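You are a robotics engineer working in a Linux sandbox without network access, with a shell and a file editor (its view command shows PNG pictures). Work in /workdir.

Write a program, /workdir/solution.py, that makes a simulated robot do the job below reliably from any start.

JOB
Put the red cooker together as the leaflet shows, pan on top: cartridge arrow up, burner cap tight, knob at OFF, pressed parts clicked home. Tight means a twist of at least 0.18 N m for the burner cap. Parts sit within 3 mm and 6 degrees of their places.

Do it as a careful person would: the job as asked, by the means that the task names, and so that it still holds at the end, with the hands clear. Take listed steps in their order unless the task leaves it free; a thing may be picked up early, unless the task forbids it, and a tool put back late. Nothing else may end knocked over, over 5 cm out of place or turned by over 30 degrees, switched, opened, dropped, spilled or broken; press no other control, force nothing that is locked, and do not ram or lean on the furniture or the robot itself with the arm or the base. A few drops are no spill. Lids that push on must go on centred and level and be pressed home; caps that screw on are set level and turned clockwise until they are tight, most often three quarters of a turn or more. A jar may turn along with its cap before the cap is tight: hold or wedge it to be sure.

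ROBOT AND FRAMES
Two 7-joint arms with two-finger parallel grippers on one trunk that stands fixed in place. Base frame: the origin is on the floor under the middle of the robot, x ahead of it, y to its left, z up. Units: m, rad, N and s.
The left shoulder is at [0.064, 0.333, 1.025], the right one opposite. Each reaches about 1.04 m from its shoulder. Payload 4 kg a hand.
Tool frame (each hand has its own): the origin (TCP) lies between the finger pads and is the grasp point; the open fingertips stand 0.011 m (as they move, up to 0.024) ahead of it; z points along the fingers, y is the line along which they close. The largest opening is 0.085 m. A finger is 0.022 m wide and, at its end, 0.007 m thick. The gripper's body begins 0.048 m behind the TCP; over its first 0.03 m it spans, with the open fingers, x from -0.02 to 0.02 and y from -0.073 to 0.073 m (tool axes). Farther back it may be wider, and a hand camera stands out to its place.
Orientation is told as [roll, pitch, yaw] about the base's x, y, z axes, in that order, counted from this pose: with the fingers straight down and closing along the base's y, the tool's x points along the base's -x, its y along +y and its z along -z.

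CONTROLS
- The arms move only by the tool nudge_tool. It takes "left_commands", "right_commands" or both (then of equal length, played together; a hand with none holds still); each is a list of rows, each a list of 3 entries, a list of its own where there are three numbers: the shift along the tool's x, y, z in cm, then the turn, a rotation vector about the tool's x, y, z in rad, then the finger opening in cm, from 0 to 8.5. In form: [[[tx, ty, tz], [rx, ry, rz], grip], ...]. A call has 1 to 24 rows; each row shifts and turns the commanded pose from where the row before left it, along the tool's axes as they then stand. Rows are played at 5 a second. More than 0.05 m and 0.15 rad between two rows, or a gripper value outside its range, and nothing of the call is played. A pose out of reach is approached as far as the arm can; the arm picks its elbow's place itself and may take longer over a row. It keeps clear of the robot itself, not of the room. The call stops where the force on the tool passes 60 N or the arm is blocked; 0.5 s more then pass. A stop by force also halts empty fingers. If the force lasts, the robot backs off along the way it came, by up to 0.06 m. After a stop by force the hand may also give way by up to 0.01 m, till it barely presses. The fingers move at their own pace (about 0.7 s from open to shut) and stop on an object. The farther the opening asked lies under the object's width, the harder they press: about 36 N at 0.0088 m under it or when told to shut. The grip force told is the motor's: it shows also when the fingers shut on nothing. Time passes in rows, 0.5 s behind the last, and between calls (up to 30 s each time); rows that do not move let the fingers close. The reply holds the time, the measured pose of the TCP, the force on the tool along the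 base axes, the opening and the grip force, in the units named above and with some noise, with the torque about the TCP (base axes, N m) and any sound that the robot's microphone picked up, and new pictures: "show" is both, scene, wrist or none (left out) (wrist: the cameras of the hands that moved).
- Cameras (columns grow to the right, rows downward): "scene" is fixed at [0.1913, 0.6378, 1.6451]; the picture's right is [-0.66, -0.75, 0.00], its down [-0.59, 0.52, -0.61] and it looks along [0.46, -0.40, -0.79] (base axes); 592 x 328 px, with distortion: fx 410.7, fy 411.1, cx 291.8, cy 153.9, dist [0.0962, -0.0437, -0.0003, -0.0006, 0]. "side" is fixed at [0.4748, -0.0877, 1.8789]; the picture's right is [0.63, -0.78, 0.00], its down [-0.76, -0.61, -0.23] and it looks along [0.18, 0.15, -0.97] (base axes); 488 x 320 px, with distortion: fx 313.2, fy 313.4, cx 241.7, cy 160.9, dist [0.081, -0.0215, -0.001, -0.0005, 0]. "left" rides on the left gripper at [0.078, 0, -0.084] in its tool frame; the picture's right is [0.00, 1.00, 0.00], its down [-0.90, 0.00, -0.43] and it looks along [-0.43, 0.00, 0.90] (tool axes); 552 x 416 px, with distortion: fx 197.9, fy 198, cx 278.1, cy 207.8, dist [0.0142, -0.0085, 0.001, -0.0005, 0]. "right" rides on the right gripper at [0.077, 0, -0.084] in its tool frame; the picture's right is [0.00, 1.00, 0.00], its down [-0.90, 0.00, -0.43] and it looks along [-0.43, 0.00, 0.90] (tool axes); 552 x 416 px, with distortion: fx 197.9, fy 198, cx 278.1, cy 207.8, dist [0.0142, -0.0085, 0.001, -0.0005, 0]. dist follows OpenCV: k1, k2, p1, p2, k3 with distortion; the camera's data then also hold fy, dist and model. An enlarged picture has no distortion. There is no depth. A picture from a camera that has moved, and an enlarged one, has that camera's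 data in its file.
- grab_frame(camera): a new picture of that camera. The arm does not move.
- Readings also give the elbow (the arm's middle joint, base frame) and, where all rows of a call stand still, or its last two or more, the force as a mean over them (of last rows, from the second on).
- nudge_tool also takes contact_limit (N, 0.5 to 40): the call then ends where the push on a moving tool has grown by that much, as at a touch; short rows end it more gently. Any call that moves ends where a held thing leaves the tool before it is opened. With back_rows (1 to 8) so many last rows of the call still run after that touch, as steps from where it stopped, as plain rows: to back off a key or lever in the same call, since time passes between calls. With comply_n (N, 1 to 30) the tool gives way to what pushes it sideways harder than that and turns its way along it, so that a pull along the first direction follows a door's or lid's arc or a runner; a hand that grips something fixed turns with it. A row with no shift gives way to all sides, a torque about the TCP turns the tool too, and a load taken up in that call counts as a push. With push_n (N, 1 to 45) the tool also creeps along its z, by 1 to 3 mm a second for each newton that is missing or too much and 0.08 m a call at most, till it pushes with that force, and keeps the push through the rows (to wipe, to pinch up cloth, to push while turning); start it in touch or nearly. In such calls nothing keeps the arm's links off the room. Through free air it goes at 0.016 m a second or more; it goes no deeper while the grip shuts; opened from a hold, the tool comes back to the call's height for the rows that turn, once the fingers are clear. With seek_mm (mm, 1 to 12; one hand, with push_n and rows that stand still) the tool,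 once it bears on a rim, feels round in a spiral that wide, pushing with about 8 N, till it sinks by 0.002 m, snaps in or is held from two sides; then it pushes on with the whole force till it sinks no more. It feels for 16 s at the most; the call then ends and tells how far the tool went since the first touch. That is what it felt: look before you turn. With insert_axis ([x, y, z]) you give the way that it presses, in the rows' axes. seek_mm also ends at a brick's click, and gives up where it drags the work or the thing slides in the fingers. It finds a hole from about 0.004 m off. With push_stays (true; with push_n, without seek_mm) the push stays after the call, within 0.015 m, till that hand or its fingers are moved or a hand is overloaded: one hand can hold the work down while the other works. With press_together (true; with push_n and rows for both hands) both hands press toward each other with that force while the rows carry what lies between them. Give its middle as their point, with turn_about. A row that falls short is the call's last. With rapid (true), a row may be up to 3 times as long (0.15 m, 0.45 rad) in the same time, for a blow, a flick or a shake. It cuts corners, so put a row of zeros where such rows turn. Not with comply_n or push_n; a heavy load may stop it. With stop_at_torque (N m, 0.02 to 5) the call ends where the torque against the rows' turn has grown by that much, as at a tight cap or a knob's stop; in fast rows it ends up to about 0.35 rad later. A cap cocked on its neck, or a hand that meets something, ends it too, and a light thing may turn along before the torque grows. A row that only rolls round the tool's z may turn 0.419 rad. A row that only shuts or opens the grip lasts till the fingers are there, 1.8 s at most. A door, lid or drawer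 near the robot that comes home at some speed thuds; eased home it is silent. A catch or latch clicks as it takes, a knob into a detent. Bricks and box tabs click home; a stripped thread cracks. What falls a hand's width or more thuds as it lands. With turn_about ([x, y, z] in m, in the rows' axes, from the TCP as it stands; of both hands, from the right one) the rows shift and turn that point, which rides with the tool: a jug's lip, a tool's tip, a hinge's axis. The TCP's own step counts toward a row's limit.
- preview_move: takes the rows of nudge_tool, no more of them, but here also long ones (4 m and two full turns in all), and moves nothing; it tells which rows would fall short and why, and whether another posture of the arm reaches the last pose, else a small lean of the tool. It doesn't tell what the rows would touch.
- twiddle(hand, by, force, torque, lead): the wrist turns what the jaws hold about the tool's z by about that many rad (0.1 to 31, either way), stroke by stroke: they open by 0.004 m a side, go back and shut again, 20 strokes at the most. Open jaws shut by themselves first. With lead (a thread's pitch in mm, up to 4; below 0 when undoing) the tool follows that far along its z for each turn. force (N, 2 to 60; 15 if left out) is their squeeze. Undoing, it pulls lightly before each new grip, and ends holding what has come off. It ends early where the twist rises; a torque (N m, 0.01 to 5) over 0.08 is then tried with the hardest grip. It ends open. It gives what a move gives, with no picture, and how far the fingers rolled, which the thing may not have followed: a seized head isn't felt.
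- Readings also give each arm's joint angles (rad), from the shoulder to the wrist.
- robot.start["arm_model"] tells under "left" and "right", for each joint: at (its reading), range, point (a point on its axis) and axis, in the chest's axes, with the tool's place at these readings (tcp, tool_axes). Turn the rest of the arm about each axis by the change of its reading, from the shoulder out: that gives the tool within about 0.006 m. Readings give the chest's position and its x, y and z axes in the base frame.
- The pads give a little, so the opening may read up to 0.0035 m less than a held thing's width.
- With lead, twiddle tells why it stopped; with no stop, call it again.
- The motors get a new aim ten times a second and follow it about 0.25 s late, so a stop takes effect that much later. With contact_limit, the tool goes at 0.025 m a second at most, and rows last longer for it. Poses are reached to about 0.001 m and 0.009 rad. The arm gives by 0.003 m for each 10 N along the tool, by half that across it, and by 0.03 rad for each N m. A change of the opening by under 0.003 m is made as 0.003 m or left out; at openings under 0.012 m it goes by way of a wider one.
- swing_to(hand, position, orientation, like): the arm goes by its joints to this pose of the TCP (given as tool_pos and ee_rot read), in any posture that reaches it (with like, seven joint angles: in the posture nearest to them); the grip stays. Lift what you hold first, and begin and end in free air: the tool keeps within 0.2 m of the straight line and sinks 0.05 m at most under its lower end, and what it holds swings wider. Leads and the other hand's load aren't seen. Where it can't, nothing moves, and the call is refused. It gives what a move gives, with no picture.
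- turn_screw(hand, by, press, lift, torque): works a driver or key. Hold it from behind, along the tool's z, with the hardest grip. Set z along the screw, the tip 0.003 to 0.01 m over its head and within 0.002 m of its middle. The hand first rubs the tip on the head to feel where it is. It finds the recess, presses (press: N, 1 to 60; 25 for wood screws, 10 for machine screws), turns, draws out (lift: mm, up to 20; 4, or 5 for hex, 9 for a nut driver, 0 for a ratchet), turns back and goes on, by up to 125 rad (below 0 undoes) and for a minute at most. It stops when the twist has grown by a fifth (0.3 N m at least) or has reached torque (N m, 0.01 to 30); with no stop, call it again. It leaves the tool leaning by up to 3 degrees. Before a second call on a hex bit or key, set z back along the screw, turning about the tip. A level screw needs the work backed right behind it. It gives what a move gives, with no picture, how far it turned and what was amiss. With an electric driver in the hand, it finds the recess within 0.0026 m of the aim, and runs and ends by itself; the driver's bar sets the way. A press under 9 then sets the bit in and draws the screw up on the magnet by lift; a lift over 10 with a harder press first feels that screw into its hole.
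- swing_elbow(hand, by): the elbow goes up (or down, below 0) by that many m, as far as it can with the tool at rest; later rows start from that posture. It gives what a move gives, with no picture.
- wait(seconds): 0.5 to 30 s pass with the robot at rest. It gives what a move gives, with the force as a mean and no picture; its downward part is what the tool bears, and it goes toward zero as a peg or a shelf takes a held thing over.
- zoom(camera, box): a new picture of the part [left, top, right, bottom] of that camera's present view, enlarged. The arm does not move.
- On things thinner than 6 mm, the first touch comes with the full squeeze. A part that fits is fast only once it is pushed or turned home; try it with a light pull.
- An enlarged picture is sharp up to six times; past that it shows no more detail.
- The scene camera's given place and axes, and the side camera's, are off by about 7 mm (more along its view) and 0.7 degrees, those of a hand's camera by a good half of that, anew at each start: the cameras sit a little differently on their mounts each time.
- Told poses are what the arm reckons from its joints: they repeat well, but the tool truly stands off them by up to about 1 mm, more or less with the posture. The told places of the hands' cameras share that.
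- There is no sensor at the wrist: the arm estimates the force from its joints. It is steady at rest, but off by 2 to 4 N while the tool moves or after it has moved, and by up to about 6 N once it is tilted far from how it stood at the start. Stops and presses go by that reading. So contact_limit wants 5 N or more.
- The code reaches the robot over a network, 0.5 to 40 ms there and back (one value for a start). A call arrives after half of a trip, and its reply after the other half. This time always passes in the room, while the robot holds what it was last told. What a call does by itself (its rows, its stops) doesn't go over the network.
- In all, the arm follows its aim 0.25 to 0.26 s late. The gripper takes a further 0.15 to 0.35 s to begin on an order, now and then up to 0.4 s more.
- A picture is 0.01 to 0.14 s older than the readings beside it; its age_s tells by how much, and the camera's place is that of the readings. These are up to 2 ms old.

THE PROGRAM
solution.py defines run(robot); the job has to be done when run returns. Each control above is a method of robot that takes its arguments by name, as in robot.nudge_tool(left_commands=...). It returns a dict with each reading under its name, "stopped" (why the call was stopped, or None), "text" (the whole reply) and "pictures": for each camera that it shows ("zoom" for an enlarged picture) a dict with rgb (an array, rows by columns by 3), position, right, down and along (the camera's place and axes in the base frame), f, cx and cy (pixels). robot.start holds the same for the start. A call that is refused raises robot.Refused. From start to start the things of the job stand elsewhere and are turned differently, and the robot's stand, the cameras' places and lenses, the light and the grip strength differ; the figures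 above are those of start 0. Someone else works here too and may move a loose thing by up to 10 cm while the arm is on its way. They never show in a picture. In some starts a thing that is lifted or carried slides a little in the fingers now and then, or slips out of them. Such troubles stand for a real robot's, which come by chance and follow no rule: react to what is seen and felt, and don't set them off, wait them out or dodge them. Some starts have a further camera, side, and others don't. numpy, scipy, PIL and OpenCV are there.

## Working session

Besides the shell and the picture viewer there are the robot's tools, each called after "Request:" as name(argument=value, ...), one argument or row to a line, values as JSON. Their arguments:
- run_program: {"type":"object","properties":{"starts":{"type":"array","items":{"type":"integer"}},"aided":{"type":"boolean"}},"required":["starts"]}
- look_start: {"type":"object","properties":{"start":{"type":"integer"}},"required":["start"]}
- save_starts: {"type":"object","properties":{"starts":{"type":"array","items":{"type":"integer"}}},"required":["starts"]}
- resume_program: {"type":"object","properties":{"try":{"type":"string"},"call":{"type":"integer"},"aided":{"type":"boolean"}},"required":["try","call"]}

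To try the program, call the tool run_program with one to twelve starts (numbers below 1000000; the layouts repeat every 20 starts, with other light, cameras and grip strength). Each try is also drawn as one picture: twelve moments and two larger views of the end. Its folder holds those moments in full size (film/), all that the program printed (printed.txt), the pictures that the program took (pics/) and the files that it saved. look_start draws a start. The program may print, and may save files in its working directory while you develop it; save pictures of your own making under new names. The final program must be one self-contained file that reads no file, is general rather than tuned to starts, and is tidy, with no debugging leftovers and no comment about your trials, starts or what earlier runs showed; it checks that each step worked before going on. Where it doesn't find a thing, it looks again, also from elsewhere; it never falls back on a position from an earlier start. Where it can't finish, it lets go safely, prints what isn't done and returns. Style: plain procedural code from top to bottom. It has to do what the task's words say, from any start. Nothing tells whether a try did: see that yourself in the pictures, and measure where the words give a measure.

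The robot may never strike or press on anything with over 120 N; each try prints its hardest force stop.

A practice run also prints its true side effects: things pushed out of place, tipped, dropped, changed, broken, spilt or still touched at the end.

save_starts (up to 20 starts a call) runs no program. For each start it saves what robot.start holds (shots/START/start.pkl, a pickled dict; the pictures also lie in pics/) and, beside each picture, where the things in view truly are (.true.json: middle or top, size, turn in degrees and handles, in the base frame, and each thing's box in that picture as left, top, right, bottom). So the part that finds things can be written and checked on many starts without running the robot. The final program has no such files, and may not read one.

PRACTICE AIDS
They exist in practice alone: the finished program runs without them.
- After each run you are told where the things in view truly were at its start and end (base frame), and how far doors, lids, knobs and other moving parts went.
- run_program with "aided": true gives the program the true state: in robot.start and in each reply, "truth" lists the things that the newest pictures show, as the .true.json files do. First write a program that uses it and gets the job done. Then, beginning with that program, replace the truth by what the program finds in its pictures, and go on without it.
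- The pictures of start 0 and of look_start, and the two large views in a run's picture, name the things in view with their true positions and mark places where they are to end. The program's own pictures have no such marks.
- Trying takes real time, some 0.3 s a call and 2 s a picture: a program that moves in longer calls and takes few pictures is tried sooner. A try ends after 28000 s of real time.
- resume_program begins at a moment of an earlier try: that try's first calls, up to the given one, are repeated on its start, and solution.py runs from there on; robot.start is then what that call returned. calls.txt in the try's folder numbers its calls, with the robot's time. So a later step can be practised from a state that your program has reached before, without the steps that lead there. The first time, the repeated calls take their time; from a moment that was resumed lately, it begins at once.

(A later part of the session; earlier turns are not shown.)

```bash
cd /workdir && cat src/g_cal.py src/h_find.py src/i_travel.py
```

```text
# ---------------------------------------------------------------- where the hand cameras really sit

def pad_views(hand):
    return [look(hand, carry(tool_pose(hand), ball((0, side * 46 * MM, -8 * MM), 0.03))) for side in (1, -1)]


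def mount_from_pads(hand, pads):
    """Shift the camera's mount so that the finger pads show where they are."""
    shape, tool = hand_in(pads[0])
    shifts = grid(*[np.arange(-12, 13, 1.5) * MM] * 3)
    scores = sum(scan(view, shape, [tool], shifts, 1.2 * MM)[0] for view in pads)
    fits = [fit(shape, shifted(tool, shifts[k]), pads, (3, 3, 3, 0.5, 0.5, 0.5), reaches=(3, 1.5, 1.5))
            for k in np.argsort(-scores)[:10]]
    seen, _ = max(fits, key=lambda found: found[1])
    S["mount"][hand] = inverse(seen) @ tool @ S["mount"][hand]


def tune_mount(hand, pads, views, case):
    """Fit the camera's mount and the case's pose together, on the pads and on several views of the case."""
    leeway = np.r_[[3 * MM] * 3, [0.7 * DEG] * 3, [5 * MM] * 3, [0.05 * DEG] * 2, DEG,
                   np.tile([0.4 * MM] * 3 + [0.1 * DEG] * 3, len(views))]
    state = np.zeros(len(leeway))
    for reach in (6, 4, 3, 2, 1.5):
        measures, slopes = [], []
        for k, view in enumerate(views + pads):
            tool, own = view["tool"], slice(12 + 6 * k, 18 + 6 * k)
            if k < len(views):
                measure = measure_edges(view, MODELS["case"], nudged(case, state[own], tool[:3, 3], np.eye(3)), (), reach * MM)
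            else:
                measure = measure_edges(view, *hand_in(view), (), 1.5 * MM)
            if measure:
                slope = np.zeros((len(measure["ways"]), len(leeway)))
                slope[:, :6] = -leverage(measure, tool[:3, 3], tool[:3, :3])
                if k < len(views):
                    slope[:, 6:12] = leverage(measure, case[:3, 3], np.eye(3))
                    slope[:, own] = leverage(measure, tool[:3, 3], np.eye(3))
                measures.append(measure)
                slopes.append(slope)
        change = solve_edges(measures, slopes, leeway, state, reach * MM)
        state += change
        S["mount"][hand] = frame(change[:3], turn(change[3:6])) @ S["mount"][hand]
        case = nudged(case, change[6:12], case[:3, 3], np.eye(3))
    return case


def note_cast(hand, views):
    """The camera's colour cast, from the wood of the board."""
    red, blue = np.concatenate([np.reshape(tints(view["rgb"]), (2, -1)) for view in views], axis=1)
    wood = np.hypot(red - 0.22, blue + 0.32) < 0.17
    if wood.mean() > 0.03:
        S["cast"][hand] = (np.median(red[wood]) - 0.22, np.median(blue[wood]) + 0.32)
    for view in views:
        view.pop("colours", None)


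# ---------------------------------------------------------------- finding things

def yaws(count, span=360):
    return [turn(EZ * k * span * DEG / count) for k in range(count)]


def leaning(degrees, turns):
    return [turn(heading(k * np.pi / 4) * degrees * DEG) @ axes for k in range(8) for axes in turns]


def lying(count, rolls=1):
    return [yaw @ turn(EY * -np.pi / 2) @ roll for yaw in yaws(count) for roll in yaws(rolls)]


UPRIGHT, UPSIDE_DOWN = [np.eye(3)], [turn(EX * np.pi)]
# For each kind: its main colour, the step of the search (mm), and the ways it may rest.
SEARCH = {"case": (RED, 8, yaws(60)), "plate": (DARK, 7, yaws(15, 90)), "hood": (RED, 6, yaws(36)),
          "cartridge": (ORANGE, 6, lying(30, 6) + yaws(4)), "pan": ([DARK, LIGHT], 7, yaws(36) + leaning(35, yaws(24))),
          "prong": (LIGHT, 3, yaws(36) + [yaw @ turn(EX * side * np.pi / 2) for yaw in yaws(36) for side in (-1, 1)]),
          "drum": (LIGHT, 3, UPRIGHT + leaning(22, UPRIGHT) + lying(18)[:9]),
          "cap": (GOLD, 3, UPRIGHT + leaning(22, UPRIGHT)),
          "knob": (DARK, 3, yaws(18) + leaning(30, yaws(12)) + lying(18, 8)),
          "lever": (BLUE, 2.5, lying(18) + UPRIGHT + UPSIDE_DOWN + leaning(60, UPRIGHT) + leaning(120, UPRIGHT)),
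          "pin": (LIGHT, 2.5, lying(24) + UPRIGHT)}
PRONGS = [f"prong {k + 1}" for k in range(4)]


def kind_of(thing):
    return thing.split()[0]


def shape_of(thing):
    return S["cooker"] if thing == "case" else MODELS[kind_of(thing)]


def middle_of(thing):
    return carry(S["where"][thing], shape_of(thing)["middle"])


def others_than(*things):
    return [(shape_of(name), pose) for name, pose in S["where"].items() if name not in (*things, "board")]


def ground(points, margin=0):
    """Height of the board or the table under each point."""
    board = S["where"]["board"]
    beside = (abs(carry(inverse(board), points)[..., :2]) - margin > [0.165, 0.46]).any(-1)
    return board[2, 3] - BOARD_THICKNESS * MM * beside


def support(points, thing):
    """Height of the highest broad thing under each point."""
    height = ground(points)
    for name in {"case", "plate", "hood"} & set(S["where"]) - {thing}:
        surface = carry(S["where"][name], cloud(shape_of(name)))
        _, near = cKDTree(surface[:, :2]).query(points[:, :2], 16, distance_upper_bound=3 * MM)
        height = np.maximum(height, np.r_[surface[:, 2], 0][near].max(1))
    return height


def taken(points, thing):
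    """Which points lie within the outlines of the other known things, seen from above."""
    inside = np.zeros(len(points), bool)
    for name in set(S["where"]) - {thing, "board", "fixtures", "pan"}:
        sides = ConvexHull(carry(S["where"][name], shape_of(name)["corners"])[:, :2]).equations
        inside |= (points[:, :2] @ sides[:, :2].T + sides[:, 2] < 0).all(1)
    return inside


def resting(shape, axes):
    """The pose with these axes that rests on the origin."""
    return frame(-np.r_[(axes @ shape["middle"])[:2], (shape["corners"] @ axes[2]).min()], axes)


def guesses(thing, view, centre, half, on_top):
    """The likeliest rough poses of a thing within `half` of `centre`, with their scores."""
    shape, (colour, step, rests) = shape_of(thing), SEARCH[kind_of(thing)]
    places = centre + grid(*[np.arange(-reach, reach, step * MM) for reach in half], [0])
    places = places[in_sight(view, shape, places, ())]
    if len(places) == 0:
        return []
    places[:, 2] = support(places, thing)
    middles = places + EZ * min(abs(shape["corners"] - shape["middle"]).max(0).min(), 0.03)
    size = view["f"] * shape["radius"] / np.linalg.norm(middles.mean(0) - camera_pose(view)[:3, 3])
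    share = cv2.blur(colours(view)[np.ravel(colour)].max(0), (int(1.4 * size) | 1,) * 2)
    likely = look_up(share[None], 0, project(view, middles)) > (0.02 if kind_of(thing) == "prong" else 0.06)
    places = places[likely & (on_top | ~taken(places, thing))]
    for name in set(PRONGS) & set(S["where"]) - {thing} if kind_of(thing) == "prong" else ():
        places = places[np.linalg.norm((places - middle_of(name))[:, :2], axis=1) > 0.015]
    if len(places) == 0:
        return []
    poses = [resting(shape, axes) for axes in rests]
    scores = scan(view, shape, poses, places, 0.7 * step * MM)
    return [(scores[k].max(), shifted(poses[k], places[scores[k].argmax()])) for k in np.argsort(-scores.max(1))[:12]]


def distinct(thing, scored, most):
    """The best poses that differ from each other."""
    kept, corners = [], shape_of(thing)["corners"]
    for item in sorted(scored, key=lambda item: -item[0]):
        apart = [np.linalg.norm(carry(item[1], corners) - carry(other[1], corners), axis=1).mean() for other in kept]
        if min(apart, default=1) > 0.3 * shape_of(thing)["radius"]:
            kept.append(item)
    return kept[:most]


def spot_in(thing, views, centre, half, on_top=False, witnesses=()):
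    """The best pose that one of the views suggests and the witnesses bear out, with its likeness."""
    scored = [(score, pose, view) for view in views for score, pose in guesses(thing, view, centre, half, on_top)]
    shape, others, step, fits = shape_of(thing), others_than(thing), SEARCH[kind_of(thing)][1], []
    for _, pose, view in distinct(thing, scored, 8):
        pose, _ = fit(shape, pose, [view], (step, step, 3, 10, 10, 10), others, (1.5 * step, step, 2.5))
        middle = carry(pose, [shape["middle"]])
        seeing = [other for other in witnesses or views if np.linalg.norm(other["tool"] - view["tool"]) > 0.05 and in_sight(other, shape, middle, others)[0]]
        seeing.sort(key=lambda other: np.linalg.norm(middle - other["tool"][:3, 3]))
        fits.append(fit(shape, pose, seeing[:2] + [view], (3, 3, 6, 8, 8, 8), others, (step, 2.5, 1.5)))
    return max(fits, key=lambda found: found[1], default=(None, 0))


def other_ways(thing, pose):
    """Poses that look much like this one."""
    middle = shape_of(thing)["middle"]
    turns = {"pin": [EX], "lever": [EX], "knob": [EZ], "hood": [EZ], "prong": [EZ]}.get(kind_of(thing), [])
    return [pose @ frame(middle, turn(axis * np.pi)) @ frame(-middle) for axis in turns]


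def best_pose(thing, views, centre, half, known=()):
    """The pose that agrees best with all of the views, and its likeness."""
    shape, others, step = shape_of(thing), others_than(thing), SEARCH[kind_of(thing)][1]
    scored = [guess for view in views for guess in guesses(thing, view, centre, (half, half), True)]
    slack, reaches = (6, 6, 6, 15, 15, 15), (2 * step, 1.5 * step, step, 2, 1.5)
    fits = [fit(shape, pose, views, slack, others, reaches) for pose in [*known, *(item[1] for item in distinct(thing, scored, 6))]]
    pose, _ = max(fits, key=lambda found: found[1], default=(None, 0))
    if pose is None:
        return None, 0
    fits = [fit(shape, way, views, slack, others, (4, 2.5, 1.5)) for way in [pose, *other_ways(thing, pose)]]
    return max(fits, key=lambda found: found[1] + 0.02 * any(np.linalg.norm(found[0] - pose) < 0.5 for pose in known))


def board_pose(views, case):
    """The board, which the case stands on."""
    shape, shifts = MODELS["board"], grid(*[np.arange(-0.14, 0.14, 0.007)] * 2, [0])
    poses = [frame(case[:3, 3], turn(EZ * angle)) for angle in np.arange(-8, 9, 2) * DEG]
    scores = sum(scan(view, shape, poses, shifts, 6 * MM) for view in views)
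    turned_by, moved_by = np.unravel_index(scores.argmax(), scores.shape)
    return fit(shape, shifted(poses[turned_by], shifts[moved_by]), views, (8, 8, 0.01, 0.01, 0.01, 2), others_than(), (12, 6, 3))


# ---------------------------------------------------------------- keeping clear

def obstacles(*but):
    return cKDTree(np.vstack([-EZ] + [carry(pose, cloud(shape)) for shape, pose in others_than(*but)]), balanced_tree=False)


def gap(shape, pose, things, most, over_ground):
    """How far a shape stays from the things, up to `most`; zero if it is not that far over the ground."""
    points = carry(pose, cloud(shape))
    if (points[:, 2] - ground(points, 1.5 * MM)).min() < over_ground:
        return 0
    return min(things.query(points, distance_upper_bound=most)[0].min(), most)


def hand_shape(width):
    return hand_model(round(width / MM), True)


def hand_gap(hand, pose, things, most):
    """The same for a hand as it now is, with what it holds."""
    parts = [(hand_shape(opening(hand)), pose)] + [(shape_of(thing), pose @ held) for thing, held in S["held"].items()]
    return min(gap(shape, place, things, most, 0.4 * most) for shape, place in parts)


def parking_pose(hand):
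    return frame((0.45, 0.55 if hand == "left" else -0.5, 1.08), tool_axes(np.zeros(3), 0))


def routes(hand, start, goal):
    """Ways from pose to pose, the lowest first."""
    yield [goal]
    low, high = sorted((start[2, 3], goal[2, 3]))
    for level in sorted({low + 0.03, high, high + 0.025, high + 0.05, high + 0.08, high + 0.12, high + 0.18}):
        ends = [within_reach(hand, shifted(pose, EZ * max(level - pose[2, 3], 0))) for pose in (start, goal)]
        yield [*ends, goal]
        twists = [lean_and_twist(hand, pose)[1] for pose in ends]
        yield [ends[0], *(within_reach(hand, frame(pose[:3, 3], tool_axes(np.zeros(3), twist))) for pose, twist in zip(ends, twists)), ends[1], goal]


def travel(hand, goal):
    """Take a hand to a pose in free air, by a way that is within reach and clear of all that is known."""
    if S["hand"] != hand:
        travel(S["hand"], parking_pose(S["hand"]))
        S["hand"] = hand
    things, start, wanted = obstacles(), tool_pose(hand), 0.018 if S["held"] else 0.03
    needed = min(hand_gap(hand, pose, things, wanted) for pose in (start, goal))
    best = (-np.inf, None)
    for ends in routes(hand, start, goal):
        poses = [pose for a, b in zip([start, *ends], ends) for pose in path_between(hand, a, b, 0.03)]
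        away = [min(np.linalg.norm(pose[:3, 3] - end[:3, 3]) for end in (start, goal)) for pose in poses]
        spare = 0.02 * min(reach_margin(hand, np.array(poses)).min() + 0.05, 0)
        for pose, distance in zip(poses, away):
            spare = min(spare, hand_gap(hand, pose, things, wanted) - min(wanted, 0.8 * needed + 0.2 * distance))
            if spare < best[0]:
                break
        best = max(best, (spare, poses), key=lambda item: item[0])
        if spare > -1e-6:
            break
    return follow(hand, best[1])


# ---------------------------------------------------------------- looking closely

def viewpoints(hand, thing, pose, radius):
    """Tool poses from which the hand's camera sees the thing, with their lines of sight and merits."""
    shape, others = shape_of(thing), others_than(thing)
    middle, points = carry(pose, shape["middle"]), carry(pose, cloud(shape)[::len(cloud(shape)) // 40 + 1])
    here, found = tool_pose(hand), []
    for slant, azimuth in grid(np.array([10, 25, 40]) * DEG, np.arange(12) * np.pi / 6):
        poses = np.array([looking_pose(hand, middle, 0.175 + 0.75 * radius, slant, azimuth, azimuth + k * np.pi / 4) for k in range(8)])
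        twists = np.array([lean_and_twist(hand, tool)[1] for tool in poses]) - lean_and_twist(hand, here)[1]
        margins = reach_margin(hand, poses)
        merits = np.where(margins > 0.1, 0.3 * margins - poses[:, 2, 2] - 0.08 * abs(twists), -np.inf)
        if np.isfinite(merits.max()):
            view = {"hand": hand, "tool": poses[merits.argmax()], "opening": opening(hand)}
            eye = camera_pose(view)[:3, 3]
            covered = np.any([hidden(points, eye, *other) for other in [*others, hand_in(view)]], axis=0)
            end_on = abs(unit(middle - eye) @ pose[:3, 0]) * (thing == "hood")
            found.append((merits.max() - 2 * covered.mean() + 2 * end_on, view["tool"], unit(middle - eye)))
    return found


def close_views(hand, thing, pose, radii, count=2):
    """Pictures of a thing from well apart, from each place one for each of the radii."""
    choices, things, views, sights = viewpoints(hand, thing, pose, radii[0]), obstacles(), [], []
    while choices and len(sights) < count:
        apart = [min([angle_between(choice[2], sight) for sight in sights] + [50 * DEG]) for choice in choices]
        _, tool, sight = choices.pop(int(np.argmax([choice[0] + 1.5 * angle for choice, angle in zip(choices, apart)])))
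        if hand_gap(hand, tool, things, 0.02) >= 0.02 and travel(hand, tool):
            views += [look(hand, ball(carry(pose, shape_of(thing)["middle"]), radius)) for radius in radii]
            sights.append(sight)
    return views
```

```bash
cd /workdir && cat src/j_plan.py src/k_locate.py
```

```text
# ---------------------------------------------------------------- grips and seats

def grips(width, tips, tilts, turns=(0,), seats=True, cost=0, base=STILL):
    """Ways to hold a part: the middle of the finger tips at `tips` (mm), the tool tilted about the closing line."""
    found = []
    for tilt, side, yaw in itertools.product(tilts, (0, np.pi), turns):
        axes = turn(EY * tilt * DEG) @ FINGERS_DOWN @ turn(EZ * side)
        pose = spin(yaw * DEG) @ base @ frame(np.array(tips) * MM - axes[:, 2] * finger_tip(width * MM), axes)
        found.append({"pose": pose, "width": width * MM, "seats": seats, "cost": cost + (tilt / 30) ** 2 * (abs(tilt) <= 30)})
    return found


def side_grips(width, lowest, past, tilts, **more):
    """Grips on a round part that may be lying: the pads end `lowest` over its foot and `past` beyond its axis."""
    return [grip for tilt in tilts for grip in
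            grips(width, (10 * abs(np.cos(tilt * DEG)) - past, 0, lowest + 10 * np.sin(tilt * DEG)), [tilt], **more)]


def end_grips(length, pasts, **more):
    """Grips on both ends of a lying part."""
    base = frame(EZ * length * MM / 2, np.array([EY, EZ, EX]).T)
    return [grip for past in pasts for grip in grips(length, (0, 0, -past), [0], base=base, seats=False, cost=8 / past, **more)]


AROUND = np.arange(0, 360, 15)
GRIPS = {"pin": grips(12, (0, 0, 19), (0, 15)) + side_grips(12, 13, 5, (35, 45, 55), cost=1) + end_grips(40, (5, 2.5))
         + side_grips(12, 9, 5, (70, 90), seats=False) + [grip for lowest in (-8, 20) for grip in side_grips(12, lowest, 5, (70, 90), seats=False, cost=2)],
         "drum": grips(52, (0, 0, 8), (0, 10, 20)) + side_grips(52, 2, 13, (45, 60, 90, 135), seats=False),
         "cap": grips(55.6, (0, 0, 4), [0]) + side_grips(55.6, 2, 10, (10, 20, 45), seats=False),
         "plate": grips(11, (74, 0, 4), [0], [45]) + grips(11, (74, 0, 6), (-12, 12), [45], cost=2),
         "prong": grips(4, (10, 0, 25), range(-30, 31, 10)),
         "cartridge": grips(65, (-10, 0, 56), [90], AROUND) + grips(65, (-8, 0, 56), (60, 75, 105, 120), AROUND[::2], cost=0.5),
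         "hood": grips(15.4, (0, 0, 49), [0]) + grips(15.4, (0, 0, 52), (-25, -12, 12, 25)),
         "lever": grips(18, (0, 0, 7), (0, 12, 24)) + side_grips(18, 2, 8, (35, 45, 55, 70, 90), seats=False)
         + side_grips(18, 2, 8, [135], seats=False, cost=2) + end_grips(24, (8, 4)),
         "knob": grips(10, (0, 0, 15.5), [0]) + grips(10, (0, 0, 18), (-24, -12, 12, 24)) + end_grips(28, [10], turns=AROUND[::2])
         + side_grips(32, 1.5, 10, (10, 30), seats=False, turns=AROUND) + side_grips(32, 1.5, 14, (45, 60, 90, 135), seats=False, turns=AROUND),
         "pan": grips(5, (0, 57.4, 42), (-30, -15, 0, 15, 30), AROUND[4:-3] - 90)}
# Turns about its own axis that leave a part as it was.
ROUND = ("pin", "drum", "cap", "lever")
SAME = {**dict.fromkeys(ROUND, AROUND), "plate": (0, 90, 180, 270)}
# How far the tool may be turned off a grip for the pick, about its own x and z (degrees); the part falls into line.
SKEWS = {"pin": [(0, z) for z in (-30, -20, -10, 10, 20, 30)], "lever": [(0, z) for z in (-20, -10, 10, 20)],
         "prong": [(x, 0) for x in (-12, -9, -6, -3, 3, 6, 9, 12)]}
REGRIP_COST = 6


def seat(x, y, z, yaw=0):
    return frame((x * MM, y * MM, z * MM)) @ spin(yaw * DEG)


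# Each part's place on the case, and how far over it (mm) the part comes free.
SEATS = {"pin": (seat(*SOCKET, 40.3), 9), "drum": (seat(*BURNER, 45.5), 38), "cap": (seat(*BURNER, 71.5), 11),
         "plate": (seat(*BURNER, 50), 36),
         **{name: (seat(*BURNER, 53, 45 + 90 * k) @ seat(67, 0, 0), 9) for k, name in enumerate(PRONGS)},
         "cartridge": (seat(85, BAY_AXIS, 47.6) @ frame(axes=turn(EY * -np.pi / 2)), 46), "hood": (seat(17.5, BAY_AXIS + 0.3, 39.5), 42),
         "lever": (seat(*LOCK_PEG, 62), 13), "knob": (seat(*KNOB_PEG, 62, 180), 13), "pan": (seat(*BURNER, 98, 110), 6)}


def seat_of(thing):
    """Where a part is to go; the prongs follow the plate's play in the case."""
    on_plate = thing in PRONGS and "plate" in S["seated"]
    return S["where"]["case"] @ (S["seated"]["plate"] @ inverse(SEATS["plate"][0]) if on_plate else STILL) @ SEATS[thing][0]


def alike(thing, pose):
    """The poses in which a part looks the same; a round part that leans is counted from its level diameter."""
    if kind_of(thing) in ROUND and abs(pose[2, 2]) < 0.995:
        pose = pose @ spin(bearing(pose[2, :2]))
    return np.array([pose @ spin(yaw * DEG) for yaw in SAME.get(kind_of(thing), (0,))])


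# ---------------------------------------------------------------- planning a pick and place

def backed(pose, distance):
    """The tool pose drawn back, as nearly upward as the pads' faces allow."""
    return shifted(pose, distance * unit(EZ - pose[2, 1] * pose[:3, 1]))


def pose_costs(hand, poses, width, rise):
    """How awkward each tool pose is; endless where it is out of reach or in the ground."""
    margin = np.minimum(reach_margin(hand, poses), reach_margin(hand, poses + frame(EZ * rise) - STILL) + 0.1)
    costs = np.where(margin > 0, 1.5 * (1 - margin) ** 2 + 2 * (1 + poses[:, 2, 2]) + (poses[:, 2, 1] / 0.25) ** 2, np.inf)
    able = poses[np.isfinite(costs)]
    points = hand_shape(width)["corners"] @ able[:, :3, :3].transpose(0, 2, 1) + able[:, None, :3, 3]
    costs[np.isfinite(costs)] += np.where((points[..., 2] > ground(points) + 0.3 * MM).all(1), 0, np.inf)
    return costs


def pick_poses(thing, poses, grip):
    """Tool poses that take the part at any of its poses, the grips they end in, and how much they are skewed."""
    skews = np.array([(0, 0)] + SKEWS.get(kind_of(thing), [])) * DEG
    tips = frame(EZ * (finger_tip(grip["width"]) - 8 * MM))
    turns = np.array([tips @ frame(axes=turn((x, 0, z))) @ inverse(tips) for x, z in skews])
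    return ((poses @ grip["pose"])[:, None] @ turns).reshape(-1, 4, 4), np.tile(abs(skews).sum(1), len(poses))


def clearest(poses, costs, extra, width, things, limit):
    """The cheapest of the poses once crowding is counted in: cost, index and the opening to come and go with."""
    best = (limit, None, None)
    for k in np.argsort(costs)[:24]:
        if costs[k] >= best[0]:
            break
        shut = gap(hand_shape(width), poses[k], things, 7 * MM, 0.3 * MM)
        for spare in (8 * MM, 5.5 * MM, 3.5 * MM) if shut > 1.5 * MM else ():
            wide, room = min(width + 2 * (spare + extra[k]), 0.085), min(shut, spare - MM)
            for distance in (0, 0.01, 0.025, 0.045):
                room = min(room, gap(hand_shape(wide), backed(poses[k], distance), things, 7 * MM, 0.3 * MM)) if room > 1.5 * MM else 0
            if room > 1.5 * MM:
                best = min(best, (costs[k] + 14 * MM / room - 2, k, wide), key=lambda item: item[0])
            if room >= spare - MM - 1e-9:
                break
    return best


def plan_move(thing, goals, later, choices, things, limit):
    """The easiest way to take a part to one of the goals by one of the (hand, grip) choices; `later` is what each goal leaves to do."""
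    starts, options, best = alike(thing, S["where"][thing]), [], {"cost": limit}
    for hand, grip in choices:
        picks, skews = pick_poses(thing, starts, grip)
        pick_costs = pose_costs(hand, picks, grip["width"], 0.02) + 4 * skews + 0.3 * (hand != S["hand"])
        if np.isfinite(pick_costs.min()):
            place_costs = pose_costs(hand, goals @ grip["pose"], grip["width"], 0.04) + grip["cost"] + later
            options.append((pick_costs.min() + place_costs.min(), hand, grip, picks, skews, pick_costs, place_costs))
    for bound, hand, grip, picks, skews, pick_costs, place_costs in sorted(options, key=lambda option: option[0])[:60]:
        if bound >= best["cost"]:
            break
        extra = 12 * MM * np.tan(skews) + grip["width"] / 2 * (1 / np.cos(skews) - 1)
        extra = 6 * MM * np.sin(skews) if abs(grip["pose"][2, 1]) > 0.9 else extra
        pick_cost, i, wide = clearest(picks, pick_costs, extra, grip["width"], things, best["cost"] - place_costs.min())
        if i is not None:
            cost, j, release = clearest(goals @ grip["pose"], place_costs + pick_cost, np.zeros(len(goals)), grip["width"], things, best["cost"])
            if j is not None:
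                best = {"cost": cost, "hand": hand, "grip": grip, "pick": picks[i], "wide": wide, "goal": goals[j], "release": release,
                        "start": starts[i * len(starts) // len(picks)]}
    return best


def free_spots(thing, things):
    """Some open places on the board, well apart."""
    board, radius = S["where"]["board"], min(shape_of(thing)["radius"], 0.055)
    spots = grid(np.arange(-0.14, 0.1, 0.015), np.arange(-0.44, 0.45, 0.015), [0])
    inland = np.min(np.array([0.165, 0.46]) - abs(spots[:, :2]), axis=1)
    spots = carry(board, spots)
    room = cKDTree(things.data[::5, :2]).query(spots[:, :2])[0] - radius
    merit = np.minimum(room, 0.05) + 0.5 * np.minimum(inland, 0.06) - 0.1 * np.linalg.norm(spots - middle_of(thing), axis=1)
    chosen = []
    for k in np.argsort(-merit):
        if room[k] > 0.012 and inland[k] > radius + 0.01 and all(np.linalg.norm(spots[k] - other) > 0.045 for other in chosen):
            chosen.append(spots[k])
    return chosen[:16]


def rests_for(thing, things):
    """Poses in which a part may be put down to be taken anew."""
    kind, shape = kind_of(thing), shape_of(thing)
    turns = {"prong": [], "cartridge": lying(12), "pin": yaws(12) + lying(12), "lever": yaws(12) + lying(12),
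             "drum": yaws(12) + lying(12), "knob": yaws(12) + lying(8, 2)}.get(kind, yaws(12))
    rests = [shifted(resting(shape, axes), spot) for spot in free_spots(thing, things) for axes in turns]
    points = cloud(shape)[::len(cloud(shape)) // 600 + 1]
    return np.array([pose for pose in rests if things.query(carry(pose, points), distance_upper_bound=0.01)[0].min() > 0.01])


def work_left(thing, rests, goals, later, choices, things, limit):
    """For each rest, about what it costs to take the part on from there to one of the goals."""
    left = np.full(len(rests), np.inf)
    for hand, grip in choices:
        costs = pose_costs(hand, goals @ grip["pose"], grip["width"], 0.04) + grip["cost"] + later + REGRIP_COST
        cost = clearest(goals @ grip["pose"], costs, np.zeros(len(goals)), grip["width"], things, limit)[0]
        if cost < limit:
            costs = cost + pose_costs(hand, rests @ grip["pose"], grip["width"], 0.02)
            better = np.flatnonzero(costs < np.minimum(left, limit))
            points = carry(grip["pose"], cloud(hand_shape(grip["width"]))[::50])
            points = points @ rests[better, :3, :3].transpose(0, 2, 1) + rests[better, None, :3, 3]
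            roomy = better[(things.query(points, distance_upper_bound=0.02)[0] > 0.02).all(1)]
            left[roomy] = costs[roomy]
    if kind_of(thing) in ROUND:
        group = np.unique(np.round(rests[:, :3, 2:].reshape(-1, 6), 3) + 0, axis=0, return_inverse=True)[1].ravel()
        left = np.array([left[group == k].min() for k in group])
    return left


def plan(thing):
    """The next move for a part: to its seat, or to a rest where it can be taken better. None if there is no way."""
    things, every = obstacles(thing), list(itertools.product(HANDS, GRIPS[kind_of(thing)]))
    goals, choices = alike(thing, seat_of(thing)), [(hand, grip) for hand, grip in every if grip["seats"]]
    best, later = {**plan_move(thing, goals, 0, choices, things, 60), "seats": True}, 0
    rests = rests_for(thing, things) if best["cost"] > REGRIP_COST + 2 else ()
    for moves in (1, 2):
        if len(rests) == 0 or len(goals) == 0 or best["cost"] < REGRIP_COST * moves + 2:
            break
        later = work_left(thing, rests, goals, later, choices, things, best["cost"] - 1)
        goals, later, choices = rests[np.isfinite(later)], later[np.isfinite(later)], every
        found = plan_move(thing, goals, later, choices, things, best["cost"]) if len(goals) else best
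        best = {**found, "seats": False} if found["cost"] < best["cost"] else best
    return best if "hand" in best else None


# ---------------------------------------------------------------- keeping track of things

WORK_AREA = np.array([0.69, 0.1, 0.75])
BELIEVED = 0.42


def join_up():
    """From here on, the case and the parts seated on it count as one shape."""
    pieces = [piece for name, offset in S["seated"].items() for piece in placed(SHAPES[kind_of(name)][0], offset)]
    S["cooker"] = model(CASE + pieces, 4)


def nearest_hand(point):
    return min(HANDS, key=lambda hand: np.linalg.norm(point - shoulder(hand)) - 0.06 * (hand == S["hand"]))


def overview(hand, y, slant):
    """One wide picture and three closer ones of a stretch of the table."""
    middle = np.array([WORK_AREA[0], y, WORK_AREA[2]])
    travel(hand, looking_pose(hand, middle - 0.145 * EX, 0.42, slant, 0, 0))
    corners = grid((-0.105, 0.105), (-0.14, 0.14), [0])
    return look(hand, ball(middle, 0.3)), [look(hand, middle + x * EX + corners) for x in (-0.16, 0, 0.16)]


def survey(offset=0.0, slant=6 * DEG):
    stops = (("right", -0.42), ("right", -0.21), ("left", 0), ("left", 0.21), ("left", 0.42))
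    views = [overview(hand, WORK_AREA[1] + y + offset, slant) for hand, y in stops]
    return [wide for wide, _ in views], [tile for _, tiles in views for tile in tiles]


def spot(thing, wides, tiles, on_top=False):
    """Note where the survey's pictures show a thing."""
    views = wides if shape_of(thing)["radius"] > 0.06 else tiles
    pose, score = spot_in(thing, views, S["where"]["board"][:3, 3], (0.25, 0.66), on_top, wides)
    S["where"].pop(thing, None)
    if score > 0.3:
        S["where"][thing] = pose
    return score > 0.3


def level_fit(pose, views, height_slack):
    """Fit the case, which stands level."""
    pose = frame(pose[:3, 3]) @ spin(bearing(pose[:3, 0]))
    return fit(shape_of("case"), pose, views, (6, 6, height_slack, 0.02, 0.02, 2), others_than("case") + loads(), (8, 4, 2, 1.5))


def refit_case(views):
    """Fit the case anew. False if the pictures do not show it about where it was."""
    case, score = level_fit(S["where"]["case"], views, 0.5)
    if score > 0.3:
        S["where"]["case"] = case
    return score > 0.3


def misfit(thing):
    """How far a part is from its seat: sideways and up (m), and turned (rad)."""
    pose, middle = S["where"][thing], shape_of(thing)["middle"]
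    goals = alike(thing, seat_of(thing))
    turned_by = min(np.linalg.norm(turn_vector(inverse(goal) @ pose)) for goal in goals)
    if kind_of(thing) in ROUND:
        turned_by = angle_between(pose[:3, 2], EZ)
    shift = carry(pose, middle) - carry(goals[0], middle)
    return np.linalg.norm(shift[:2]), shift[2], turned_by


def take_stock():
    """Find the case, true up both cameras on it and on the finger pads, then find the board and the parts."""
    S["where"]["board"] = frame(WORK_AREA)
    for hand in HANDS:
        swing_arm(hand, parking_pose(hand))
    pads = {hand: pad_views(hand) for hand in HANDS}
    for hand in HANDS:
        mount_from_pads(hand, pads[hand])
    for offset in (0, 0.1, -0.1):
        wides, tiles = survey(offset)
        for hand in HANDS:
            note_cast(hand, [view for view in wides if view["hand"] == hand])
        if spot("case", wides, tiles):
            break
    else:
        return False
    for hand in ("left", "right"):
        views = close_views(hand, "case", S["where"]["case"], [0.15], 3)
        seeds = [shifted(S["where"]["case"], EZ * rise * MM) for rise in (-8, 0, 8)]
        case, _ = max((level_fit(seed, views, 5) for seed in seeds), key=lambda found: found[1])
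        S["where"]["case"] = tune_mount(hand, pads[hand], views, case)
    S["where"]["board"] = S["where"]["fixtures"] = board_pose(wides, S["where"]["case"])[0]
    for name, (x, y) in zip(PRONGS, RACK):
        S["where"][name] = S["where"]["board"] @ seat(x, y, 0, -90)
    for thing in ("plate", "hood", "cartridge", "pan", "drum", "cap", "knob", "lever", "pin"):
        spot(thing, wides, tiles)
    return True


def look_at(thing):
    """Fit a part to two pictures from close by, and the case too if it is on it. None if the part is not there."""
    pose, middle = S["where"][thing], middle_of(thing)
    radii = [shape_of(thing)["radius"] + 0.02] + [0.15] * bool(misfit(thing)[0] < 0.02)
    views = close_views(nearest_hand(middle), thing, pose, radii)
    close = views[::len(radii)]
    pose, score = best_pose(thing, close, np.r_[middle[:2], ground(middle)], 0.03, [pose]) if views else (None, 0)
    if score < BELIEVED:
        return None
    S["where"][thing] = pose
    if len(radii) > 1:
        refit_case(views)
    return close


def search_near(thing):
    """Look for a part round the place where it last was."""
    middle = middle_of(thing)
    centre = np.r_[middle[:2], ground(middle)]
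    views = close_views(nearest_hand(middle), thing, shifted(S["where"][thing], centre - middle), [0.15])
    pose, score = spot_in(thing, views, centre, (0.14, 0.14), True)
    if score > 0.3:
        S["where"][thing] = pose
    return score > 0.3


def locate(thing):
    """Find a part: where it last was, near there, or anywhere. Returns the close pictures of it."""
    views = thing in S["where"] and (look_at(thing) or search_near(thing) and look_at(thing))
    for offset, slant in ((0.06, 20 * DEG), (-0.08, 0)):
        views = views or spot(thing, *survey(offset, slant), True) and look_at(thing)
    return views


def find_case():
    """Find the case again after it has been moved."""
    hand, middle = S["hand"], S["where"]["case"][:3, 3]
    views = close_views(hand, "case", S["where"]["case"], [0.26])
    pose, score = spot_in("case", views, middle, (0.15, 0.15))
    if score > 0.2:
        S["where"]["case"] = level_fit(frame(np.r_[pose[:2, 3], middle[2]], pose[:3, :3]), views, 0.5)[0]
    return score > 0.2
```

```bash
cd /workdir && cat src/l_handle.py src/y_run.py dev/debug.py dev/build.py
```

```text
# ---------------------------------------------------------------- taking and putting

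def loads():
    return [(shape_of(thing), tool_pose(S["hand"]) @ held) for thing, held in S["held"].items()]


def pose_in_hand(thing):
    return tool_pose(S["hand"]) @ S["held"][thing]


def tool_for(thing, goal, rise=0):
    return shifted(goal @ inverse(S["held"][thing]), EZ * rise)


def check_hold(thing):
    """See how the part lies between the fingers, for it may have slid. False if it is gone."""
    hand, shape, pose = S["hand"], shape_of(thing), pose_in_hand(thing)
    if opening(hand) < S["width"] - 5 * MM:
        return False
    view, tool = look(hand, ball(carry(pose, shape["middle"]), shape["radius"] + 8 * MM)), tool_pose(hand)
    view["opening"], view["fixed along"], axes = max(view["opening"] - 1.5 * MM, 0), tool[:3, 1], tool[:3, :3]
    tips = carry(tool, EZ * (finger_tip(S["width"]) - 6 * MM))
    poses = [nudged(pose, np.r_[0, 0, 0, 0, angle * DEG, 0], tips, axes) for angle in range(-24, 25, 6)]
    shifts = grid(np.arange(-12, 13, 2), [0], np.arange(-6, 15, 2)) * MM @ axes.T
    scores = scan(view, shape, poses, shifts, 1.5 * MM) - 4 * np.linalg.norm(shifts, axis=1)
    seeds = [pose] + [shifted(poses[k], shifts[scores[k].argmax()]) for k in np.argsort(-scores.max(1))[:3]]
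    stayed = fit(shape, pose, [view], (0.7, 0.3, 0.7, 0.5, 1, 1), (), (3, 2, 1.5, 1.5), axes)
    slid = [fit(shape, seed, [view], (2, 0.5, 2, 1.5, 5, 3), (), (4, 2.5, 1.5, 1.5), axes, pose) for seed in seeds]
    pose, score = max([stayed] + [(found, merit - 0.1) for found, merit in slid], key=lambda found: found[1])
    if score > 0.3:
        S["held"][thing] = inverse(tool) @ pose
    return score > 0.3 or opening(hand) > max(S["width"] - 2 * MM, 2 * MM)


def lower(hand, depth, newtons, step=2 * MM):
    """Go straight down until the push has grown that much. True at a touch."""
    return not move(hand, shifted(tool_pose(hand), -depth * EZ), step, contact_limit=newtons)


def let_go(thing, width):
    hand = S["hand"]
    S["where"][thing] = pose_in_hand(thing)
    S["held"].clear()
    set_grip(hand, width)
    move(hand, within_reach(hand, backed(tool_pose(hand), 0.045)), 0.015)


def note_loss(thing):
    """The part has left the fingers: it is to be looked for under the place where that was noticed."""
    pose = pose_in_hand(thing)
    S["held"].clear()
    points = carry(pose, shape_of(thing)["corners"])
    S["where"][thing] = shifted(pose, EZ * (support(points, thing) - points[:, 2]).max())
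    set_grip(S["hand"], 0.06)


def take_hold(thing, way, views):
    """Close the fingers on a part as planned. False if it is no longer there."""
    hand, shape, width = way["hand"], shape_of(thing), way["grip"]["width"]
    if not travel(hand, within_reach(hand, backed(way["pick"], 0.045))):
        return False
    set_grip(hand, way["wide"])
    view = look(hand, ball(middle_of(thing), shape["radius"] + 8 * MM))
    pose, _ = fit(shape, S["where"][thing], views + [view], (2, 2, 2, 3, 3, 3), others_than(thing), (3, 1.5, 1.5))
    if likeness(shape, [pose], [view], others_than(thing)) < 0.25:
        return False
    tips = carry(way["pick"], EZ * finger_tip(width))
    pick = shifted(way["pick"], carry(pose @ inverse(S["where"][thing]), tips) - tips)
    settle(hand, backed(pick, 0.012))
    move(hand, pick, 0.004, contact_limit=8)
    set_grip(hand, max(width - 12 * MM, 0))
    short = (inverse(tool_pose(hand)) @ pick)[:3, 3] * [1, 0, 1]
    S["held"][thing], S["width"] = frame(short) @ inverse(way["grip"]["pose"]), width
    S["taken from"] = pose_in_hand(thing)
    del S["where"][thing]
    if abs(opening(hand) - width) > 4.5 * MM:
        let_go(thing, way["wide"])
    return thing in S["held"]


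def lift(thing, way):
    """Raise the part a little. False if it is fast or does not come along."""
    hand = way["hand"]
    free = move(hand, within_reach(hand, shifted(tool_pose(hand), 0.03 * EZ)), 0.005, contact_limit=14)
    if not check_hold(thing):
        note_loss(thing)
    elif not free:
        put_back(thing, way)
    return thing in S["held"]


def squared(thing, goal):
    """The goal, turned about its axis to suit the hold if the part is round."""
    if kind_of(thing) not in ROUND:
        return goal
    pose = pose_in_hand(thing)
    return frame(goal[:3, 3], swing(pose[:3, 2], goal[:3, 2]) @ pose[:3, :3])


def carry_over(thing, goal, rise):
    """Bring the held part over a goal. False if the arm did not get there or the part is lost."""
    hand = S["hand"]
    arrived = travel(hand, within_reach(hand, tool_for(thing, goal, rise)))
    if not check_hold(thing):
        note_loss(thing)
    return arrived and thing in S["held"]


def put_down(thing, goal, release):
    """Set the held part down on something level."""
    if carry_over(thing, goal, 0.025):
        settle(S["hand"], tool_for(thing, squared(thing, goal), 6 * MM))
    if thing in S["held"]:
        lower(S["hand"], 0.25, 5, 2 * MM)
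        let_go(thing, release)


def put_back(thing, way):
    if np.linalg.norm(pose_in_hand(thing)[:2, 3] - S["taken from"][:2, 3]) > 5 * MM:
        return put_down(thing, S["taken from"], way["wide"])
    lower(S["hand"], 0.06, 5)
    let_go(thing, way["wide"])


# ---------------------------------------------------------------- seating

PRESSED = ("pin", "lever", "knob")
STROKE, THREAD_PITCH, CAP_TORQUE = 90 * DEG, 1.2, 0.3
# How far over its seat (mm) a part that has found its way in first meets resistance.
ENGAGES = {"pin": 5, "cap": 7, "lever": 8, "knob": 8}


def peeping_pose(thing, over):
    """A tool pose near `over` from which the camera sees most of the case past a large load."""
    hand, things, points = S["hand"], obstacles(), carry(S["where"]["case"], MODELS["case"]["points"])
    points = points[np.linalg.norm(points - carry(seat_of(thing), shape_of(thing)["middle"]), axis=1) < 0.14]

    def seen(tool):
        camera = tool @ S["mount"][hand]
        blocks = [(shape_of(thing), tool @ S["held"][thing]), (hand_shape(opening(hand)), tool), *others_than()]
        covered = np.any([hidden(points, camera[:3, 3] + 0.01 * camera[:3, 2], *block) for block in blocks], axis=0)
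        return (~covered & (unit(points - camera[:3, 3]) @ camera[:3, 2] > 0.75)).sum()

    poses = [shifted(over, 0.09 * heading(k * np.pi / 4) + 0.03 * EZ) for k in range(8)]
    poses = [pose for pose in poses if reach_margin(hand, pose) > 0 and hand_gap(hand, pose, things, 0.012) >= 0.012]
    return max(poses + [over], key=seen)


def bring_over_seat(thing, offset, rise):
    """Carry the part over its seat and see where the case is from there. False if either fails."""
    hand, goal, views = S["hand"], S["where"]["case"] @ offset, []
    middle = carry(goal, shape_of(thing)["middle"] * [1, 1, 0])
    large = shape_of(thing)["radius"] > 0.06
    if large and travel(hand, peeping_pose(thing, tool_for(thing, goal, rise))):
        views.append(look(hand, ball(middle, 0.14)))
    if not carry_over(thing, goal, rise):
        return False
    return refit_case(views + [look(hand, ball(middle, radius)) for radius in ([0.18] if large else [0.13, 0.05])])


def feel_for_hole(hand):
    down = tool_pose(hand)[:3, :3].T @ -EZ
    play(hand, [STILL] * 4, push_n=10, seek_mm=4, insert_axis=down.tolist())
    lower(hand, 0.05, 6)


def press_home(hand):
    """Press ever harder until the part clicks."""
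    clicks = S["clicks"]
    for newtons in (20, 32, 40):
        lower(hand, 0.045, newtons, 3 * MM)
        if S["clicks"] > clicks:
            break


def screw_on(hand):
    """Turn the cap in strokes that keep the fingers off the spark pin. True once it is tight."""
    axes = tool_pose(hand)[:3, :3]
    for _ in range(30):
        reply = call("twiddle", hand=hand, by=STROKE, force=15, torque=CAP_TORQUE, lead=THREAD_PITCH)
        S["grip"][hand] = opening(hand)
        if "stopped" in reply["text"]:
            return "torque asked" in reply["text"]
        move(hand, frame(np.r_[seat_of("cap")[:2, 3], tool_pose(hand)[2, 3]], axes))
    return False


def is_engaged(thing, goal):
    return pose_in_hand(thing)[2, 3] - goal[2, 3] < ENGAGES.get(thing, 2.5) * MM


def fasten(thing, way, clicks):
    """Press or screw home a part that stands on its seat, and let it go."""
    if thing in PRESSED and S["clicks"] == clicks:
        press_home(way["hand"])
    S["fast"][thing] = screw_on(way["hand"]) if thing == "cap" else thing not in PRESSED or S["clicks"] > clicks
    note("fastened", thing, S["fast"][thing], pose_in_hand(thing)[2, 3] - seat_of(thing)[2, 3])
    let_go(thing, way["release"])


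def put_on_seat(thing, way):
    hand, rise, clicks = way["hand"], SEATS[thing][1] * MM, S["clicks"]
    offset = inverse(S["where"]["case"]) @ way["goal"]
    if thing == "cap":
        offset = SEATS[thing][0] @ spin(STROKE / 2 - bearing(way["grip"]["pose"][:3, 0]))
    ready = bring_over_seat(thing, offset, rise + 0.015)
    if not (ready or thing in S["held"] and find_case() and bring_over_seat(thing, offset, rise + 0.015)):
        return thing in S["held"] and put_back(thing, way)
    goal = squared(thing, S["where"]["case"] @ offset)
    settle(hand, tool_for(thing, goal, rise + 4 * MM))
    lower(hand, rise + 0.012, 6, 3 * MM)
    note("touch", thing, pose_in_hand(thing)[2, 3] - goal[2, 3])
    if not is_engaged(thing, goal):
        feel_for_hole(hand)
        note("sought", thing, pose_in_hand(thing)[2, 3] - goal[2, 3], (pose_in_hand(thing) - goal)[:2, 3] * 1e3)
    fasten(thing, way, clicks)


# ---------------------------------------------------------------- the job

LOOSE = ("plate", "cartridge", "hood", "pan")


def is_home(thing):
    sideways, up, turned_by = misfit(thing)
    return sideways < 2.5 * MM and abs(up) < 3.5 * MM and turned_by < 5 * DEG


def assemble(thing):
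    for _ in range(5):
        set_grip(S["hand"], 0.085)
        views = locate(thing)
        if not views:
            return False
        if is_home(thing):
            pose = min(alike(thing, S["where"].pop(thing)), key=lambda pose: np.linalg.norm(pose - seat_of(thing)))
            S["seated"][thing] = inverse(S["where"]["case"]) @ (pose if thing in LOOSE else seat_of(thing))
            join_up()
            return True
        way = plan(thing)
        if way is None:
            return False
        if take_hold(thing, way, views) and lift(thing, way):
            if way["seats"]:
                put_on_seat(thing, way)
            else:
                put_down(thing, way["goal"], way["release"])
    return False


def run(robot):
    begin(robot)
    if take_stock():
        for thing in SEATS:
            if not assemble(thing):
                break

# ======== dev harness (not part of the final program)
import warnings; warnings.filterwarnings('ignore')
import pickle, time, os, glob as _g, traceback
exec(open('/workdir/dev/viz.py').read())
np.set_printoptions(precision=1,suppress=True,linewidth=200)
DBG={'n':0,'pic':0,'t0':time.time(),'depth':0}
def log(*a):
    with open('log.txt','a') as f: print(f"{DBG['n']:4d}",*a,file=f)
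def note(*a): log('  NOTE',*[round(x*1e3,1) if isinstance(x,float) else x for x in a])
def pc(P): return ' '.join(f'{x:.1f}' for x in ps(P))
def rel(P): return pc(inverse(S['where']['case'])@P)
def pic(name,views,items,others=()):
    DBG['pic']+=1; os.makedirs('dbg',exist_ok=True)
    ims=[over(v,items,f"{DBG['n']} {name}",others) for v in views]
    cv2.imwrite(f"dbg/{DBG['pic']:03d}_{name.split()[0]}.jpg",np.hstack(ims),[1,88]); return DBG['pic']
class Counted:
    def __init__(s,r): s.r=r; s.start=r.start; s.Refused=r.Refused
    def __getattr__(s,name):
        def f(**k):
            out=getattr(s.r,name)(**k); DBG['n']+=1
            with open('replies.txt','a') as g: print('#####',DBG['n'],name,{a:(b if 'commands' not in a else len(b)) for a,b in k.items()},'\n',out['text'],file=g)
            if name not in('zoom','grab_frame'):
                h=S['hand']; o={a:b for a,b in k.items() if 'commands' not in a and a!='insert_axis'}
                txt=[l for l in out['text'].split('\n') if not l.startswith(('t:','left','right','chest'))]
                if (o and name=='nudge_tool') or out['stopped'] or any(w in out['text'] for w in('sound','reach','click','heard')):
                    log('   ',name,o if name=='nudge_tool' else '','F',np.array(out[h+'_contact_force']),'w %.1f'%(out[h+'_width']*1e3),'|',' '.join(txt).replace('the force on the tool changed by as much as was asked; the commanded pose now lies on the row\'s line, as far along as the tool got','TOUCH').replace(f'({h} hand)','')[:300])
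            return out
        return f
def wrapped(name,after):
    f=globals()[name]
    def g(*a,**k):
        t=time.time(); r=f(*a,**k); after(r,time.time()-t,*a,**k); return r
    globals()[name]=g
_look=look
def look(h,p):
    v=_look(h,p); v['call']=DBG['n']; DBG['last']=(DBG.get('last',[])+[v])[-3:]
    os.makedirs('views',exist_ok=True)
    with open(f"views/{DBG['n']:04d}.pkl",'wb') as f: pickle.dump({**v,'rgb':cv2.imencode('.jpg',v['rgb'],[1,97])[1],'S':{k:S[k] for k in S if k not in('robot','read','cooker')}},f)
    return v
_fit=fit
def fit(*a,**k):
    r=_fit(*a,**k); DBG['fits']=(DBG.get('fits',[])+[r[1]])[-6:]; return r
def fits(n): return ' '.join(f'{x:.2f}' for x in DBG.get('fits',[])[-n:])
wrapped('spot_in',lambda r,dt,th,*a,**k: log('spot',th,r[0] is not None and pc(r[0]),round(r[1],2),f'{dt:.0f}s'))
wrapped('best_pose',lambda r,dt,th,views,*a,**k: log('best',th,r[0] is not None and pc(r[0])+' |case '+rel(r[0]),fits(1+len(other_ways(th,STILL))),f'{dt:.0f}s','pic',r[0] is not None and pic(th,views,[(shape_of(th),r[0])],others_than(th))))
wrapped('tune_mount',lambda r,dt,h,*a: log('mount',h,pc(S['mount'][h]@inverse(S['told_mount'][h])),'case',pc(r)))
wrapped('plan',lambda r,dt,th: log('PLAN',th,r and (r['hand'],'seat' if r['seats'] else 'rest '+pc(r['goal']),'cost %.1f'%r['cost'],'tilt %.0f'%(angle_between(r['grip']['pose'][:3,2],-EZ)/DEG),'w %.0f/%.0f/%.0f'%(r['grip']['width']*1e3,r['wide']*1e3,r['release']*1e3),'lean %.0f'%(angle_between(r['pick'][:3,2],-EZ)/DEG)),f'{dt:.0f}s'))
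_check=check_hold
def check_hold(th):
    b=S['held'][th].copy(); n=DBG['n']; r=_check(th); a=S['held'][th]; m=shape_of(th)['middle']
    log('  hold',th,r,'w %.1f'%(opening(S['hand'])*1e3),'shift',(carry(a,m)-carry(b,m))*1e3,'turn',turn_vector(a@inverse(b))/DEG,fits(5),'pic',DBG['n']>n and pic('hold',DBG['last'][-1:],[(shape_of(th),pose_in_hand(th))])); return r
_recheck=refit_case
def refit_case(vs):
    b=S['where']['case'].copy(); r=_recheck(vs)
    log('  case',r,'moved',pc(inverse(b)@S['where']['case']),'to',(S['where']['case'][:3,3]*1e3),fits(1),'pic',pic('case',vs[-2:],[(shape_of('case'),S['where']['case'])]+loads(),others_than('case')+loads())); return r
wrapped('take_hold',lambda r,dt,th,*a: log('  took',th,r,'w %.1f'%(opening(S['hand'])*1e3),'t=%.0f'%S['read']['t']))
wrapped('note_loss',lambda r,dt,th: log('  LOST',th))
wrapped('find_case',lambda r,dt: log('  FIND CASE',r,pc(S['where']['case'])))
wrapped('screw_on',lambda r,dt,*a: log('  screwed',r,rel(tool_pose(S['hand']))))
wrapped('travel',lambda r,dt,h,g: r or log('  TRAVEL FAILED',h,pc(g)))
wrapped('is_home',lambda r,dt,th: log('  home?',th,r,np.array(misfit(th))*[1e3,1e3,1/DEG]) if misfit(th)[0]<0.03 else None)
def checkpoint(name):
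    pickle.dump({k:v for k,v in S.items() if k not in('robot','read','cooker')},open(f"state_{DBG['n']}.pkl",'wb'))
    log('=====',name,'call',DBG['n'],'t=%.0f real %.0f'%(S['read']['t'],time.time()-DBG['t0']))
_assemble=assemble
def assemble(th):
    if th in S['seated']: return True
    if th==CONF.get('stop'): raise SystemExit
    if th in CONF.get('skip',()): return True
    if th in CONF.get('once',()): CONF['left']=1
    r=_assemble(th); CONF.pop('left',0); checkpoint(f'{th} {r}'); DBG.setdefault('res',[]).append(th+('' if r else ' FAILED'))
    return r or CONF.get('go_on',False)
_plan=plan
def plan(th):
    if CONF.get('left')==0: return None
    return _plan(th)
def _tried(r,dt,*a):
    if 'left' in CONF: CONF['left']-=1
wrapped('put_on_seat',_tried)
_stock=take_stock
def take_stock():
    if 'state' in CONF:
        st=pickle.load(open(CONF['state'],'rb')); S.update(st); [S['where'].pop(k,0) for k in S['seated']]; join_up(); DBG['n']=int(CONF['state'].split('_')[-1][:-4]); return True
    r=_stock(); checkpoint('stock'); return r
_run=run
def run(robot):
    try: _run(Counted(robot))
    except SystemExit: pass
    except Exception: log(traceback.format_exc()); print(traceback.format_exc()[-400:])
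    log('END real %.0f cpu %.0f mem %.0f'%(time.time()-DBG['t0'],time.process_time(),__import__('resource').getrusage(0).ru_maxrss/1e3))
    if CONF: print([r for r in DBG.get('res',[]) if 'FAIL' in r])
_begin=begin
def begin(robot):
    if 'state' not in CONF: return _begin(robot)
    S.clear(); S.update(robot=robot,read=dict(robot.start),fast={})
import glob,sys
# build.py            -> final ; build.py "dict(stop='drum')" -> with harness
s=''.join(open(f).read() for f in sorted(glob.glob('/workdir/src/[a-y]_*.py')))
if len(sys.argv)>1: s+='\nCONF='+sys.argv[1]+'\n'+open('/workdir/dev/debug.py').read()
open('/workdir/solution.py','w').write(s); compile(s,'solution.py','exec'); print(len(s.split('\n')),'lines')
```

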